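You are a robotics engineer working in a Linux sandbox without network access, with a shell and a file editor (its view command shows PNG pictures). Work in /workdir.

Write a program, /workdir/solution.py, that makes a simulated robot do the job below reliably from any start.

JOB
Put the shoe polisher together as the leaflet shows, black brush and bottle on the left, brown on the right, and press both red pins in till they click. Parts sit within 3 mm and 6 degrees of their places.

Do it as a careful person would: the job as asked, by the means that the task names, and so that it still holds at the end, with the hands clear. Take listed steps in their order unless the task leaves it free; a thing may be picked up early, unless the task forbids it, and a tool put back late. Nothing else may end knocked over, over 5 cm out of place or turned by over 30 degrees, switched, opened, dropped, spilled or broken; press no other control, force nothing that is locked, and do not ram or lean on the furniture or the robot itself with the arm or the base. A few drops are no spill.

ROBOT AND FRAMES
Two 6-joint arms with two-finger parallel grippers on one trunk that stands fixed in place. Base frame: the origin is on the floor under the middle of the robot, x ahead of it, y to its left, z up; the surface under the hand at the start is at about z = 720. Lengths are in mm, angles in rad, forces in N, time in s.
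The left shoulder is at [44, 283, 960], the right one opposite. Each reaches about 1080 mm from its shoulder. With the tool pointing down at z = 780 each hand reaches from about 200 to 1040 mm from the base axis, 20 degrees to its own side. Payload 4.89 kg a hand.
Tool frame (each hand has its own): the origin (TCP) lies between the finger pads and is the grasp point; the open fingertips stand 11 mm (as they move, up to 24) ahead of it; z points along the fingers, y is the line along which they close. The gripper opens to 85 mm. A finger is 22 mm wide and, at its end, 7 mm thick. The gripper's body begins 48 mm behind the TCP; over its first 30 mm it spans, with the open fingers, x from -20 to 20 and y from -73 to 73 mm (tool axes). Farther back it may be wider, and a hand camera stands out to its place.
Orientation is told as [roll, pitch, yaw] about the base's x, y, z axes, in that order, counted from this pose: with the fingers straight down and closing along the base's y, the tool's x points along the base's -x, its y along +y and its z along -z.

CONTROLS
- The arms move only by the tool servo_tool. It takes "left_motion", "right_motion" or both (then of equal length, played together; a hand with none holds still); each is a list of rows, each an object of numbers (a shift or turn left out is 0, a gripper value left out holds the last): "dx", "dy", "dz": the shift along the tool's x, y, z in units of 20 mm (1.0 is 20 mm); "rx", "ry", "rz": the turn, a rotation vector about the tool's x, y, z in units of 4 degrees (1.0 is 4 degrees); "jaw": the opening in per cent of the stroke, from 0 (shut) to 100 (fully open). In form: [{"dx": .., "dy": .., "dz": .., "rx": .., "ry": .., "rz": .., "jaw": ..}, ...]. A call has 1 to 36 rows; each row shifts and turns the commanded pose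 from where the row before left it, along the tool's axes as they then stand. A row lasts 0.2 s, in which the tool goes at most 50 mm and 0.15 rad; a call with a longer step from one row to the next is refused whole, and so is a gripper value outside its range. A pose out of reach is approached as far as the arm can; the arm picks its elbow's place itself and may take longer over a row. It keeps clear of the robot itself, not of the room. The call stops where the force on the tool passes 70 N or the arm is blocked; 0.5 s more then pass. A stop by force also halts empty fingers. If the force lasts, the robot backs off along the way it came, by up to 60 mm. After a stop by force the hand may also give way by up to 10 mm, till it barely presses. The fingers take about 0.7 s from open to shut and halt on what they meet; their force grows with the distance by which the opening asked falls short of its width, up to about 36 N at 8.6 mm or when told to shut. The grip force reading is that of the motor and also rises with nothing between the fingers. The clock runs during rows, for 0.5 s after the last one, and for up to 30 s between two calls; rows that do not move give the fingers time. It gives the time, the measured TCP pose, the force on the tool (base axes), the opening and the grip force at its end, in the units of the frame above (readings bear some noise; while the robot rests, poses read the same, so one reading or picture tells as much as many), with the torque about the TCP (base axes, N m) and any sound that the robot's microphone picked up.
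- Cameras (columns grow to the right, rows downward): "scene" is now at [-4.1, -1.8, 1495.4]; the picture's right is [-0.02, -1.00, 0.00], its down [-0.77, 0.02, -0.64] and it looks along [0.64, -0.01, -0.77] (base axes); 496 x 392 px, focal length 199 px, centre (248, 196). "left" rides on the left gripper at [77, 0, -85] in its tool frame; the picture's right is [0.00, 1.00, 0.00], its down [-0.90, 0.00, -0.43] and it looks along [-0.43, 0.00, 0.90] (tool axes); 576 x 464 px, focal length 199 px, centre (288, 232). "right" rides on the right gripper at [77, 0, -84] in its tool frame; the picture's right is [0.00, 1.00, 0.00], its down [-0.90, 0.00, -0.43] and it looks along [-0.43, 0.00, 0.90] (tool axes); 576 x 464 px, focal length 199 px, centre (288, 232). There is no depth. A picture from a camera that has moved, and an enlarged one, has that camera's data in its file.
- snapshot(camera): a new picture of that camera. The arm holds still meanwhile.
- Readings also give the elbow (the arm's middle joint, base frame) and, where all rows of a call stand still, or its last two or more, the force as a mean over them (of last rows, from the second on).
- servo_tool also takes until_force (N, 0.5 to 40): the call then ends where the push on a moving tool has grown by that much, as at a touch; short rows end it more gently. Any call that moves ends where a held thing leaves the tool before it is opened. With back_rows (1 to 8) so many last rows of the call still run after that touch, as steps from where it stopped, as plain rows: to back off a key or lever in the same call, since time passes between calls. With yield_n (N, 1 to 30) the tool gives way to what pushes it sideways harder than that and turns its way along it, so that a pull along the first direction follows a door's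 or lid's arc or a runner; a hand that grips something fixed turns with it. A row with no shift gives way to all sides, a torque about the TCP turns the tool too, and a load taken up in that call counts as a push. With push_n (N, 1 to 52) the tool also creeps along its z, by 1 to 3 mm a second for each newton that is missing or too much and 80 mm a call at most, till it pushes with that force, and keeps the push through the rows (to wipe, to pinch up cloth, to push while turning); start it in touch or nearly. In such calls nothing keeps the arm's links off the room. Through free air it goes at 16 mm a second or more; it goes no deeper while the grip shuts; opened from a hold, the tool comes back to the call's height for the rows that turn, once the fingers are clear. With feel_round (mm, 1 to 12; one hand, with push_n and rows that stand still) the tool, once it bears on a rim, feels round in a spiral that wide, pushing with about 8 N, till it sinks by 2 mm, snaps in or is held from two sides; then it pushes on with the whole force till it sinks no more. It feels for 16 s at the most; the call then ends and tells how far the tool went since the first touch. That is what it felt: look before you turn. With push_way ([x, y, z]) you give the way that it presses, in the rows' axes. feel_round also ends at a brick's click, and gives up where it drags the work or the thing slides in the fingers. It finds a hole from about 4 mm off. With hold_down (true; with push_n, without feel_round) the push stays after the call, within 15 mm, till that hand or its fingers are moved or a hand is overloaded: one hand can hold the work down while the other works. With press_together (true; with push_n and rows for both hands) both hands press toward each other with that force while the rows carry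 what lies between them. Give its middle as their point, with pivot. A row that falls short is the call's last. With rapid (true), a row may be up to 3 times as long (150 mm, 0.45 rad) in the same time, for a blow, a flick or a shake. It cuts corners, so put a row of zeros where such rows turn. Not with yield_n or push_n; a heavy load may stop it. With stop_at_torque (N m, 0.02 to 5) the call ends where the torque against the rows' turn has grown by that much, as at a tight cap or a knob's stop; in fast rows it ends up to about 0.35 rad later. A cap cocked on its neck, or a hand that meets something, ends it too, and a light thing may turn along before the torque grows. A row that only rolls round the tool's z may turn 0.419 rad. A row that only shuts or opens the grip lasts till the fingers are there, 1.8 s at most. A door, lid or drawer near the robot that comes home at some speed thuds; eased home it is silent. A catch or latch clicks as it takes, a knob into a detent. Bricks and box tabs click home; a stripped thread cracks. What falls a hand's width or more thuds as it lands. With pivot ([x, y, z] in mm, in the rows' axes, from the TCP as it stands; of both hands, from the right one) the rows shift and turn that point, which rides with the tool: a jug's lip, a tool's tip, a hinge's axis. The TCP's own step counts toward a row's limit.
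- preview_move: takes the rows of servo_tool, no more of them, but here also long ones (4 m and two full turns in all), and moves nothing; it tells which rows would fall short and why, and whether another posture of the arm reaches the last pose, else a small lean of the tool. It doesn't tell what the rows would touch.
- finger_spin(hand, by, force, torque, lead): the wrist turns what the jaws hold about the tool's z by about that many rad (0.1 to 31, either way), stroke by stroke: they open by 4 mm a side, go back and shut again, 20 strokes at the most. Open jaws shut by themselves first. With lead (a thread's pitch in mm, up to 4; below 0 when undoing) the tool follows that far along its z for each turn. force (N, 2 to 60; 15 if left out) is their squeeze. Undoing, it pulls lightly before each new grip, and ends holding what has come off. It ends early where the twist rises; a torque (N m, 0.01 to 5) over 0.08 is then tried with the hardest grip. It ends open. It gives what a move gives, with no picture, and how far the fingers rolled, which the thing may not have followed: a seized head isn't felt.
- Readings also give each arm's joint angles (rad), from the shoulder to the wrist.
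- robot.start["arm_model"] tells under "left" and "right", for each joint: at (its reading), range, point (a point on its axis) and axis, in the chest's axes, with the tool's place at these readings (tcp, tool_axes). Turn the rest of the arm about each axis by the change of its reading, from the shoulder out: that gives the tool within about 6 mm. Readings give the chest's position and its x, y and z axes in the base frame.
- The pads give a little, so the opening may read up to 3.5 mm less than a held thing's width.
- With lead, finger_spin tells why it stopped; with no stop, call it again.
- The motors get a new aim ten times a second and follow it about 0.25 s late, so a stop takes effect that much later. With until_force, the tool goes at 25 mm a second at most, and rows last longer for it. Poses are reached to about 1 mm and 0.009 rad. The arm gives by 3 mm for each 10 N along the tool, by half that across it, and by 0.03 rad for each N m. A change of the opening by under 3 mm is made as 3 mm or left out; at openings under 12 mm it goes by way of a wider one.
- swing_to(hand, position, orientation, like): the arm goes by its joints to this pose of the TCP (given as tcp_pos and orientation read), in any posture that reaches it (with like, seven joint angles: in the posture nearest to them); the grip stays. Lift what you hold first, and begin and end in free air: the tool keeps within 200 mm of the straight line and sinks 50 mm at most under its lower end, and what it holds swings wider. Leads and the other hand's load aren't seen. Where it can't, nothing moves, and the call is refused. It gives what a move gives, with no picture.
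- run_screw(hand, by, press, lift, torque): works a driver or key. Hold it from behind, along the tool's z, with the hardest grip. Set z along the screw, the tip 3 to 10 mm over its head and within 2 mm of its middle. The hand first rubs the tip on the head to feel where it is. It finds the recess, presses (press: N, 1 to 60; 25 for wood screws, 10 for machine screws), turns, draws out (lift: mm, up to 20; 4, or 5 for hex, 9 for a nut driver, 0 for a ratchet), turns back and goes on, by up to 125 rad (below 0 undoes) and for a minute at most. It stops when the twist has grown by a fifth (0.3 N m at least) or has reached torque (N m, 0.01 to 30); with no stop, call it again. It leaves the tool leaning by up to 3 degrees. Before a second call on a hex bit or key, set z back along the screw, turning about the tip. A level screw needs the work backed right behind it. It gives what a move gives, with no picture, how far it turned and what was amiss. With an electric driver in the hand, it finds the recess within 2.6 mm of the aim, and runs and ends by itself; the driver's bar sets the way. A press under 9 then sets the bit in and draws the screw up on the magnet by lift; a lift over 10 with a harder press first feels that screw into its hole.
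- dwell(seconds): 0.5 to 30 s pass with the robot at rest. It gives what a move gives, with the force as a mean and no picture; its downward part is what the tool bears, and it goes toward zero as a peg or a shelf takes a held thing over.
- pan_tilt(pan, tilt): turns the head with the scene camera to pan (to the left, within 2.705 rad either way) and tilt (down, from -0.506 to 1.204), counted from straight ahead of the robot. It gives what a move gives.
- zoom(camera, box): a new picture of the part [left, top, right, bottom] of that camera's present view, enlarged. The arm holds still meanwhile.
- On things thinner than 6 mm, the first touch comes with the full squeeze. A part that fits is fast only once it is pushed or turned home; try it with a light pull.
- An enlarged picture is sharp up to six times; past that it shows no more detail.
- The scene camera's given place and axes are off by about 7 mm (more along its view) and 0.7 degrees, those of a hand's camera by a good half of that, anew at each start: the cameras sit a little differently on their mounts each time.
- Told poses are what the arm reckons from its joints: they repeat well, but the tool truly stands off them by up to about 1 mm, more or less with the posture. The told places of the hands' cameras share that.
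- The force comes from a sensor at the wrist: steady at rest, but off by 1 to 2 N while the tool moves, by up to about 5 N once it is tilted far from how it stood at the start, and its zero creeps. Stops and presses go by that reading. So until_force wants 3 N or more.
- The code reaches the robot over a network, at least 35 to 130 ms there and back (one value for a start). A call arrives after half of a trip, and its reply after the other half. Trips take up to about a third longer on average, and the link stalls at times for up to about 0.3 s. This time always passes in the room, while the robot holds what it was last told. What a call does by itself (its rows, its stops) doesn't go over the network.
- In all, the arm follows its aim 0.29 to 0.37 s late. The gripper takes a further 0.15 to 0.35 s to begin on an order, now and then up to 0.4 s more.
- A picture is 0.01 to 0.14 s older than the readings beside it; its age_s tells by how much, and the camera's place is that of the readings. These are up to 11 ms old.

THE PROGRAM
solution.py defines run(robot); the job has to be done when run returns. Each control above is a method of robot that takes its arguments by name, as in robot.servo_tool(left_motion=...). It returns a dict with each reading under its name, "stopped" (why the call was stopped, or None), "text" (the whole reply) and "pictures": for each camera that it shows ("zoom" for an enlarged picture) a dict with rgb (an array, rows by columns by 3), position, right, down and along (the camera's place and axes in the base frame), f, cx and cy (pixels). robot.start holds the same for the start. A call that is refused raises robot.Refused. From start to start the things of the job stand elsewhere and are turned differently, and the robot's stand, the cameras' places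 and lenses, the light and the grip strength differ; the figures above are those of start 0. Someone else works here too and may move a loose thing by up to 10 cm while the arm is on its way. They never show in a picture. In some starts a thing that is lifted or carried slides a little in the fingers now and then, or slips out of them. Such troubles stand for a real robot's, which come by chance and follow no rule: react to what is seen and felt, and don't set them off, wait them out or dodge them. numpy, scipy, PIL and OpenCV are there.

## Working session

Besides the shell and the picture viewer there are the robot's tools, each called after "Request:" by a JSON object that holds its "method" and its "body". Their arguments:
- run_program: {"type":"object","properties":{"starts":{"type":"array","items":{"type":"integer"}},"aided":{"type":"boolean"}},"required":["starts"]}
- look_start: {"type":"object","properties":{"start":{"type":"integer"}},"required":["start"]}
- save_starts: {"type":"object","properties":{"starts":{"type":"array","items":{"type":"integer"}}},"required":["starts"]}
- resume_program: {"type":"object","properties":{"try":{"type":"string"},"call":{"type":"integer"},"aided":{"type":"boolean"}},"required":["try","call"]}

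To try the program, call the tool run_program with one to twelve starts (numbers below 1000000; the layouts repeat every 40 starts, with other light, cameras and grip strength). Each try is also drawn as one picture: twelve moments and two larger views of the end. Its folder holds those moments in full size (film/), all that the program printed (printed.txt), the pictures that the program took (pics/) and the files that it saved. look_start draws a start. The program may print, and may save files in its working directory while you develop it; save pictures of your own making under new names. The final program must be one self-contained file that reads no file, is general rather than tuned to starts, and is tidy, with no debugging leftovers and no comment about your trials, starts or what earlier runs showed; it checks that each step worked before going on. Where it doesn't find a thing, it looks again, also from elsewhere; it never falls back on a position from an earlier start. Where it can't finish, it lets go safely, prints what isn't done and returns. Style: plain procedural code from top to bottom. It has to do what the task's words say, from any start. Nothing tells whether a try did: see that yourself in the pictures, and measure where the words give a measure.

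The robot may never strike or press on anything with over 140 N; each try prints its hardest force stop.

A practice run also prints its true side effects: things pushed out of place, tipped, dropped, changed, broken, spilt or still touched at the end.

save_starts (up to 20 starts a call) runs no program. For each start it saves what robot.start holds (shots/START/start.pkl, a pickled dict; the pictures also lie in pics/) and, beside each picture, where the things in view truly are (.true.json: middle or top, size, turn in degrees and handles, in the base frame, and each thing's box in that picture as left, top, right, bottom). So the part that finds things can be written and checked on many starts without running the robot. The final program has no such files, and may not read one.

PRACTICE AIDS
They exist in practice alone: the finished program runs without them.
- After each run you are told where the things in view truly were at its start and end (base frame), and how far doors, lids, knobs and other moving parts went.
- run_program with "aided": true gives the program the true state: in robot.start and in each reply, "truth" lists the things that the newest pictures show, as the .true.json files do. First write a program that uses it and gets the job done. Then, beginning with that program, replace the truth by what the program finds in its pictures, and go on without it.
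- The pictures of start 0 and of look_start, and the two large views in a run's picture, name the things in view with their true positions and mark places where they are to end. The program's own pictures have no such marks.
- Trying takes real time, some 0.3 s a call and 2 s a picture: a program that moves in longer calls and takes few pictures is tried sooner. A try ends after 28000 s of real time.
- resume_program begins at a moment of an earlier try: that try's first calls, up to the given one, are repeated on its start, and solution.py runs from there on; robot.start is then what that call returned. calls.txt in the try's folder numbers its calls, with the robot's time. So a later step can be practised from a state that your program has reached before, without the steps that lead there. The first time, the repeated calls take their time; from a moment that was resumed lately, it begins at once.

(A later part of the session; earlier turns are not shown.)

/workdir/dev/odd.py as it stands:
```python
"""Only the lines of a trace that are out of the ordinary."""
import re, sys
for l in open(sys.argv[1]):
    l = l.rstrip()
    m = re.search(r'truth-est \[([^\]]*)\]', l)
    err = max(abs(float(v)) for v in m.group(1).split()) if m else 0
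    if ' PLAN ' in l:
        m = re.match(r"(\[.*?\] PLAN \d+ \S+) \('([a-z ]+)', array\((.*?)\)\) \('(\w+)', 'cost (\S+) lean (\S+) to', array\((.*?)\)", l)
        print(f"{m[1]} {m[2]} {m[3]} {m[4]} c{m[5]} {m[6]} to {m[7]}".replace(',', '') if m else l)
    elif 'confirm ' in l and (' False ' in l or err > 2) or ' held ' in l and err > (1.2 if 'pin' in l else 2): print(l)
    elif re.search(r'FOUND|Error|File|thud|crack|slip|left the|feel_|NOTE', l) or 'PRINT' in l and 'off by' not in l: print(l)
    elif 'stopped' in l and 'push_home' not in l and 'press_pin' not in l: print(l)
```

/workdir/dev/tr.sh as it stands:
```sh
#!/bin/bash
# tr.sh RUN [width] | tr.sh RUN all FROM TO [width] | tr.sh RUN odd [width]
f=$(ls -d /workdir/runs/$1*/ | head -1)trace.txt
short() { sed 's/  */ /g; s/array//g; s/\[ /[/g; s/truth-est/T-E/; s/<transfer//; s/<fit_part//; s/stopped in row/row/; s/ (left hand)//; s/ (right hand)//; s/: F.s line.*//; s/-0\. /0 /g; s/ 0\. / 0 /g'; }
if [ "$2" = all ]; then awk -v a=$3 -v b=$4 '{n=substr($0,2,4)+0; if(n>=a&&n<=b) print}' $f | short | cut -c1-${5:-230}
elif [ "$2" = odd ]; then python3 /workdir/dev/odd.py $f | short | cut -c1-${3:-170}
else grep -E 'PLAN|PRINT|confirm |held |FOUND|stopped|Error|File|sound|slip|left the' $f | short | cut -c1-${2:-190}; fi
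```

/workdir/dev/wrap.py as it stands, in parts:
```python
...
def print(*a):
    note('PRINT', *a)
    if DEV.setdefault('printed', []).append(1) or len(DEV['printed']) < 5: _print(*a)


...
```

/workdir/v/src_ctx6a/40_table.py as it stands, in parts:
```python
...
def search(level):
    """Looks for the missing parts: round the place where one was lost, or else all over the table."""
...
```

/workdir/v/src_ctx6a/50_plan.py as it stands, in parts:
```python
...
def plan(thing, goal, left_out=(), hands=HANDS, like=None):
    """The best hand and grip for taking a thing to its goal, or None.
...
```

View /workdir/runs/024_start52/film.png

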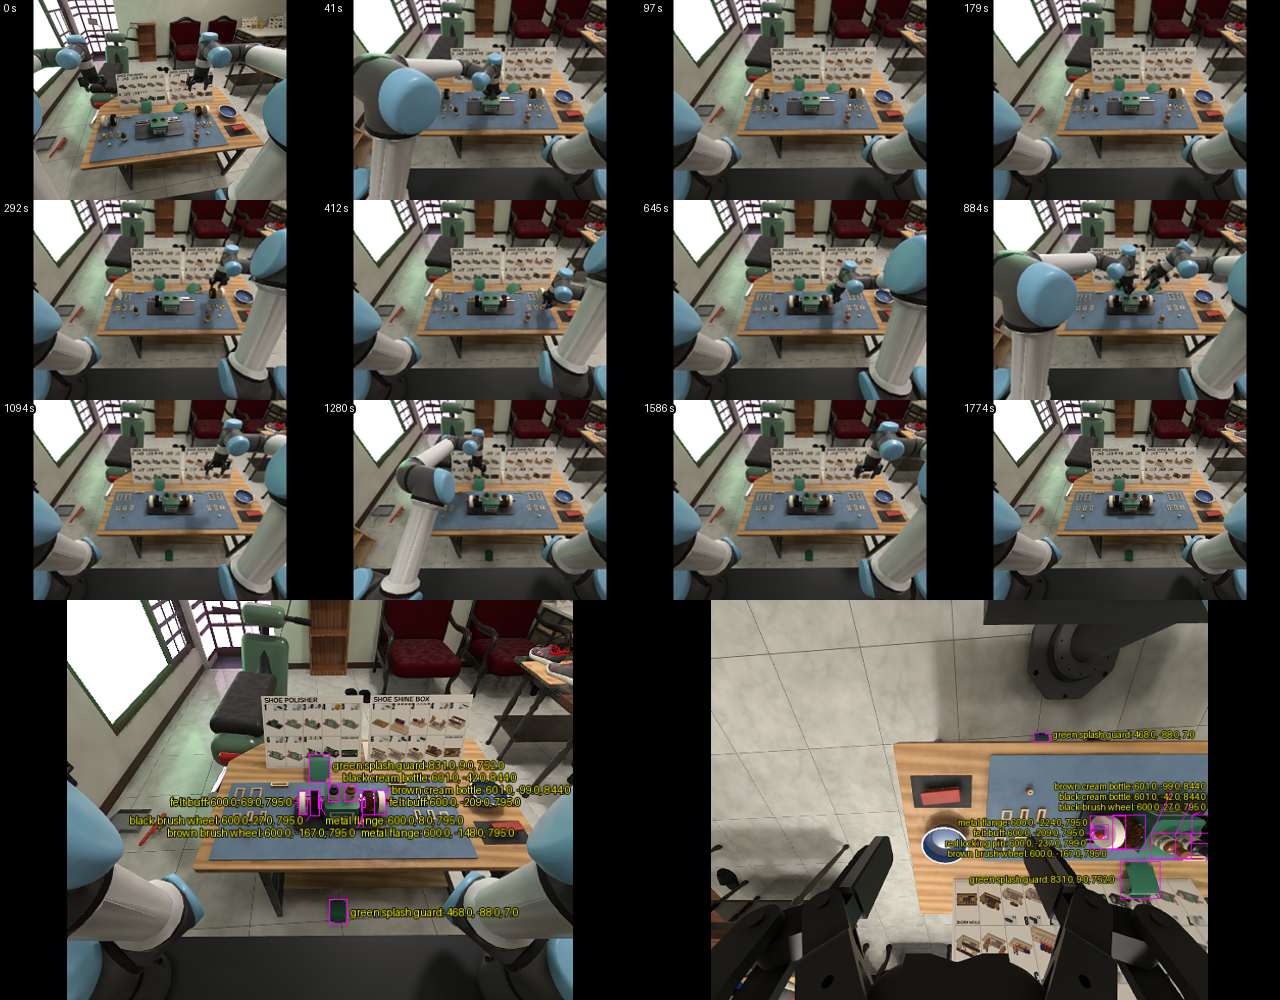

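```bash
cd /workdir && cat > dev/slips.py <<'E'
import glob,re,sys
for f in sorted(glob.glob('/workdir/runs/0[12]*/trace.txt')):
    if int(f.split('/')[3][:3])<int(sys.argv[1]): continue
    L=open(f).read().split('\n'); plan='';lift=None
    for l in L:
        if ' PLAN ' in l: plan=re.sub(r'\s+',' ',l.split('s (')[1].replace('array',''))[:110]
        if 'take<' in l and 'until=20' in l and lift is None or 'until=20' in l and 'take<' in l: lift=float(l[6:12]); lp=re.search(r' p \[(.*?)\]',l).group(1)
        if 'left the tool' in l and 'gap' in l:
            print(f.split('/')[3],plan.split(',')[0],'dt',round(float(l[6:12])-(lift or 0),1),'from',re.sub(r'\s+',' ',lp),'at',re.sub(r'\s+',' ',re.search(r' p \[(.*?)\]',l).group(1)),l.split()[4 if l[1]==' ' else 3][:22],re.search(r'row \d+',l).group(0),'thud' in l)
E
python3 dev/slips.py 16; dev/tr.sh 024_start47 odd 170 | grep -v calib | sed -n '1,200p' | grep -v 'shove False' | cut -c1-150 | tail -n +14 | head -120
```

```text
[279 566.6] PLAN 9 0.0s buff [94.8 -402.2 41.6] right c0.5 0/0 to [0. -139. 66.]
[305 616.5] PLAN 10 3.7s flange [-15.1 340. 18.2] left c1.1 7/7 to [0. 154. 66.]
[331 672.6] PLAN 11 3.9s flange [-15.2 -340.5 18.4] right c1.1 6/7 to [0. -154. 66.]
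[357 727.5] PLAN 12 1.1s pin [-155.4 397.4 6.8] left c2.5 47/45 to [0. 166.5 89.8]
[366 743.4] NOTE look again pin [-154.4 397.3 6.9] 0.00 transfer<carry_out<assemble
[370 749.3] confirm pin [138, 139] False mark 0.00 [-154.4 397.3 6.9] moved [0. 0 0.] axis [-64. 77. 2.] (T-E [24. -68.6 0.3] tilt 90)
[373 760.3] confirm pin [138, 139, 140] False mark 0.00 [-154.4 397.3 6.9] moved [0. 0 0.] axis [-64. 77. 2.] (T-E [24. -68.6 0.3] tilt 90)
[373 760.3] NOTE forget None ['pin'] look_again<carry_out
[377 766.5] NOTE search 0
[388 789.1] FOUND 0.6s missing {}
[391 789.1] PLAN 14 1.1s pin [-128.1 330.3 7.3] left c2.7 47/45 to [0. 166.5 89.8]
[425 866.1] PLAN 15 0.6s pin [-123.2 -391.8 6.4] right c2.5 47/45 to [0. -166.5 89.8]
[454 933.5] NOTE press_pin False ['pin'] secure<carry_out<assemble
[461 948.3] NOTE press_pin False ['pin'] secure<carry_out<assemble
[468 963.3] NOTE press_pin False ['pin'] secure<carry_out<assemble
[471 967.5] confirm pin [174, 175] False mark 0.08 [0. -166.5 92. ] moved [0. 0 0.] axis [0. 0 100.] (T-E [-110. -11.5 -75. ] tilt 90)
[473 973.6] confirm pin [174, 175, 176] False mark 0.07 [0. -166.5 92. ] moved [0. 0 0.] axis [0. 0 100.] (T-E [-110. -11.5 -75. ] tilt 90)
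[473 973.6] NOTE forget None ['pin'] secure<carry_out<assemble
[473 973.6] NOTE secure False ['pin'] carry_out<assemble<_run_code
[477 979.4] NOTE search 0
[487 997.6] FOUND 0.6s missing {}
[490 997.6] PLAN 17 1.7s brown bottle [-121.8 -212.2 37.8] right c-0.1 0/0 to [-155. -390. 37.]
[512 1034.0] PLAN 18 5.0s pin [-100.9 -181. 7.3] right c0.6 1/0 to [-170. -210. 11.]
[534 1074.3] PLAN 19 1.1s pin [-171.4 -206.8 6.6] right c2.4 46/45 to [0. -166.5 89.8]
[568 1148.4] NOTE press_pin False ['pin'] secure<carry_out<assemble
[571 1152.6] confirm pin [209, 210] True mark 0.55 [3.8 -167.2 94.4] moved [3.8 -0.7 2.5] axis [30. -6. 95.] (T-E [5.3 -0.4 -1.9] tilt 24)
[571 1152.6] NOTE secure False ['pin'] carry_out<assemble<_run_code
[575 1156.5] PLAN 20 0.5s pin [3.8 -167.2 94.4] right c1.1 18/0 to [0. -166.5 89.8]
[592 1197.2] r bring_home<carry_out 2 rows push_=6 feel_=2.5 p [-2. -173.7 111. ] miss [-1.7 -0.6 -1.8] F [-0.2, 0.8, 1.5] gap 13.5 the right tool wen
[597 1206.5] held pin change [-1.9 -0.4 3.5] [-0.3 9.7 0.3] (T-E [0.5 -0.3 3.9] tilt 2)
[606 1227.7] NOTE press_pin False ['pin'] secure<carry_out<assemble
[613 1242.6] NOTE press_pin False ['pin'] secure<carry_out<assemble
[620 1257.5] NOTE press_pin False ['pin'] secure<carry_out<assemble
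[627 1273.2] NOTE press_pin False ['pin'] secure<carry_out<assemble
[627 1273.2] NOTE secure False ['pin'] carry_out<assemble<_run_code
[631 1277.3] PLAN 21 0.3s pin [0. -166.5 90.7] right c0.7 0/0 to [0. -166.5 89.8]
[660 1328.5] held pin change [-0.7 -0.2 2.6] [-0.1 1.4 0.2] (T-E [-0.4 0.1 3.1] tilt 1)
[668 1348.7] NOTE press_pin False ['pin'] secure<carry_out<assemble
[675 1363.5] NOTE press_pin False ['pin'] secure<carry_out<assemble
[682 1378.3] NOTE press_pin False ['pin'] secure<carry_out<assemble
[689 1393.5] NOTE press_pin False ['pin'] secure<carry_out<assemble
[689 1393.5] NOTE secure False ['pin'] carry_out<assemble<_run_code
[693 1397.7] PLAN 22 0.3s pin [0. -166.5 90.8] right c0.7 0/0 to [0. -166.5 89.8]
[722 1449.2] held pin change [-0.5 0 3.2] [0. 1.5 0.1] (T-E [0 0.2 3.9] tilt 1)
[731 1470.1] NOTE press_pin False ['pin'] secure<carry_out<assemble
[738 1484.8] NOTE press_pin False ['pin'] secure<carry_out<assemble
[745 1499.7] NOTE press_pin False ['pin'] secure<carry_out<assemble
[752 1514.7] NOTE press_pin False ['pin'] secure<carry_out<assemble
[752 1514.7] NOTE secure False ['pin'] carry_out<assemble<_run_code
[756 1518.8] PLAN 23 0.3s pin [0. -166.5 91. ] right c0.7 0/0 to [0. -166.5 89.8]
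[783 1568.0] held pin change [-1. 0.4 3.1] [0.1 4.9 -0.2] (T-E [0.3 0.3 3.7] tilt 2)
[792 1588.9] NOTE press_pin False ['pin'] secure<carry_out<assemble
[799 1603.7] NOTE press_pin False ['pin'] secure<carry_out<assemble
[806 1618.6] NOTE press_pin False ['pin'] secure<carry_out<assemble
[813 1633.9] NOTE press_pin False ['pin'] secure<carry_out<assemble
[813 1633.9] NOTE secure False ['pin'] carry_out<assemble<_run_code
[817 1638.0] PLAN 24 0.2s pin [0. -166.5 91.5] right c0.7 0/0 to [0. -166.5 89.8]
[840 1695.2] r bring_home<carry_out 2 rows push_=6 feel_=2.5 p [-0.1 -166.6 113.4] miss [-1.7 -3.2 -1.7] F [0.5, 0.3, 0.4] gap 13.5 the right tool wen
[844 1703.3] held pin change [-0.3 0.3 -1.3] [-1. 32.2 0.2] (T-E [1.5 7. -2.2] tilt 4)
[851 1722.5] held pin change [-3.4 -0.1 -1.6] [1.3 -7.7 -0.4] (T-E [0.7 5.8 3.1] tilt 62)
[857 1738.4] held pin change [0.6 0 0.5] [1.2 27.9 -0.7] (T-E [0.5 12. 3.6] tilt 68)
[862 1753.6] held pin change [1.2 -0.2 2. ] [-0.2 0.2 0.1] (T-E [1. 7.8 10.7] tilt 96)
[866 1780.3] r bring_home<carry_out 2 rows push_=6 feel_=2.5 p [1.1 -184.3 120.1] miss [-0.9 -2.2 -0.9] F [0.6, 3.1, 4.3] gap 13.5 the right tool went
[872 1790.4] held pin change [-0.5 0 2.3] [-0.1 1.2 0.2] (T-E [0.3 6.2 11.8] tilt 96)
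[876 1817.3] r bring_home<carry_out 2 rows push_=6 feel_=2.5 p [-0.5 -184. 119.3] miss [-2.4 0.4 -0.6] F [-0.1, -4.3, 6.3] gap 13.5 the right tool wen
[883 1828.6] held pin change [3. 1. -4.8] [-3.5 6.5 3.4] (T-E [2.9 12.6 11.5] tilt 99)
[888 1843.4] held pin change [-0.1 0 1.4] [0.2 2.9 -0.3] (T-E [1.2 10.2 13.5] tilt 106)
[892 1870.4] r bring_home<carry_out 2 rows push_=6 feel_=2.5 p [2.8 -183.7 113.9] miss [1.2 -1.7 -0.8] F [0.7, 0.9, 4.8] gap 13.5 the right tool went 
[894 1872.7] NOTE lay_down
[896 1877.2] r lay_down<carry_out 14 rows until=5 p [4. -184.1 113.4] miss [-0.7 -0.1 11.6] F [0.1, 0.9, 0.6] gap 13.5 row 13
[899 1881.7] NOTE look again pin [2. -168.2 101.9] 0.00 transfer<carry_out<assemble
[903 1887.9] confirm pin [294, 295] False mark 0.15 [2. -168.2 101.9] moved [0. 0 0.] axis [7. -2. 100.] (T-E [37.7 -36. -84.9] tilt 90)
[905 1893.8] confirm pin [294, 295, 296] False mark 0.11 [2. -168.2 101.9] moved [0. 0 0.] axis [7. -2. 100.] (T-E [37.7 -36. -84.9] tilt 90)
[905 1893.8] NOTE forget None ['pin'] look_again<carry_out
[910 1900.8] NOTE search 0
[920 1919.2] FOUND 0.6s missing {}
[923 1919.2] PLAN 26 8.9s pin [29.3 -202.3 7.2] right c1.3 0/0 to [-170. -210. 11.]
[945 1966.2] PLAN 27 0.9s pin [-171.1 -209.2 6.5] right c2.4 45/45 to [0. -166.5 89.8]
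[981 2041.5] NOTE press_pin False ['pin'] secure<carry_out<assemble
[988 2056.1] NOTE press_pin False ['pin'] secure<carry_out<assemble
[995 2071.1] NOTE press_pin False ['pin'] secure<carry_out<assemble
[1002 2086.2] NOTE press_pin False ['pin'] secure<carry_out<assemble
[1002 2086.2] NOTE secure False ['pin'] carry_out<assemble<_run_code
[1006 2090.3] PLAN 28 0.2s pin [0. -166.5 92.9] right c0.7 0/0 to [0. -166.5 89.8]
[1010 2096.5] confirm pin [331, 332] False mark 0.07 [0. -166.5 92.9] moved [0. 0 0.] axis [0. 0 100.] (T-E [43. -30.5 -75.9] tilt 90)
[1010 2096.5] NOTE forget None ['pin'] approach<carry_out
[1014 2100.9] NOTE search 0
[1025 2120.2] FOUND 0.6s missing {}
[1028 2120.2] PLAN 30 1.2s pin [43.1 -206.3 7.2] right c2.6 50/45 to [0. -166.5 89.8]
[1065 2204.4] NOTE press_pin False ['pin'] secure<carry_out<assemble
[1072 2219.1] NOTE press_pin False ['pin'] secure<carry_out<assemble
[1079 2234.1] NOTE press_pin False ['pin'] secure<carry_out<assemble
[1086 2249.1] NOTE press_pin False ['pin'] secure<carry_out<assemble
[1086 2249.1] NOTE secure False ['pin'] carry_out<assemble<_run_code
[1090 2253.2] PLAN 31 0.3s pin [0. -166.5 90.8] right c0.7 0/0 to [0. -166.5 89.8]
[1114 2309.7] r bring_home<carry_out 2 rows push_=6 feel_=2.5 p [1.1 -172.2 111.1] miss [0 -1.4 -2.5] F [-1.0, 0.7, 1.8] gap 13.5 the right tool went 
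[1119 2319.0] held pin change [-2.1 -0.5 3.8] [-0.5 7.8 0.3] (T-E [0.5 -0.1 4.8] tilt 2)
[1135 2349.4] PLAN 32 0.0s black bottle [-183.6 268.9 37.5] left c-0.1 0/0 to [0. 29. 115.1]
[1166 2407.9] PLAN 33 0.0s brown bottle [-154.8 -388.5 37.3] right c-0.1 0/0 to [0. -29. 115.1]
[1200 2473.5] PLAN 34 0.7s guard [-145. -74.6 6.8] right c1.9 54/10 to [38. 116. 74.]
[1231 2542.6] PLAN 35 12.1s guard [154.2 78.5 3.3] right c4.4 33/25 to [-140. -240. 7.7]
[1254 2599.3] PLAN 36 0.1s guard [-142. -238.7 6.7] right c1.5 45/20 to [38. -116. 74.]
[1287 2665.5] NOTE memory 362 MB cpu 189Traceback (most recent call last):
  File "/workdir/dev/slips.py", line 6, in <module>
    if ' PLAN ' in l: plan=re.sub(r'\s+',' ',l.split('s (')[1].replace('array',''))[:110]
                                             ~~~~~~~~~~~~~~^^^
IndexError: list index out of range
```

```bash
cd /workdir && ls && wc -l src/*
```

```text
build.sh
dev
mont.py
pics
runs
shots
solution.py
src
start0
v
    91 src/10_base.py
   272 src/15_shapes.py
   116 src/20_motion.py
   174 src/30_fit.py
   202 src/35_search.py
   323 src/40_table.py
   267 src/50_plan.py
   611 src/60_job.py
  2056 total
```

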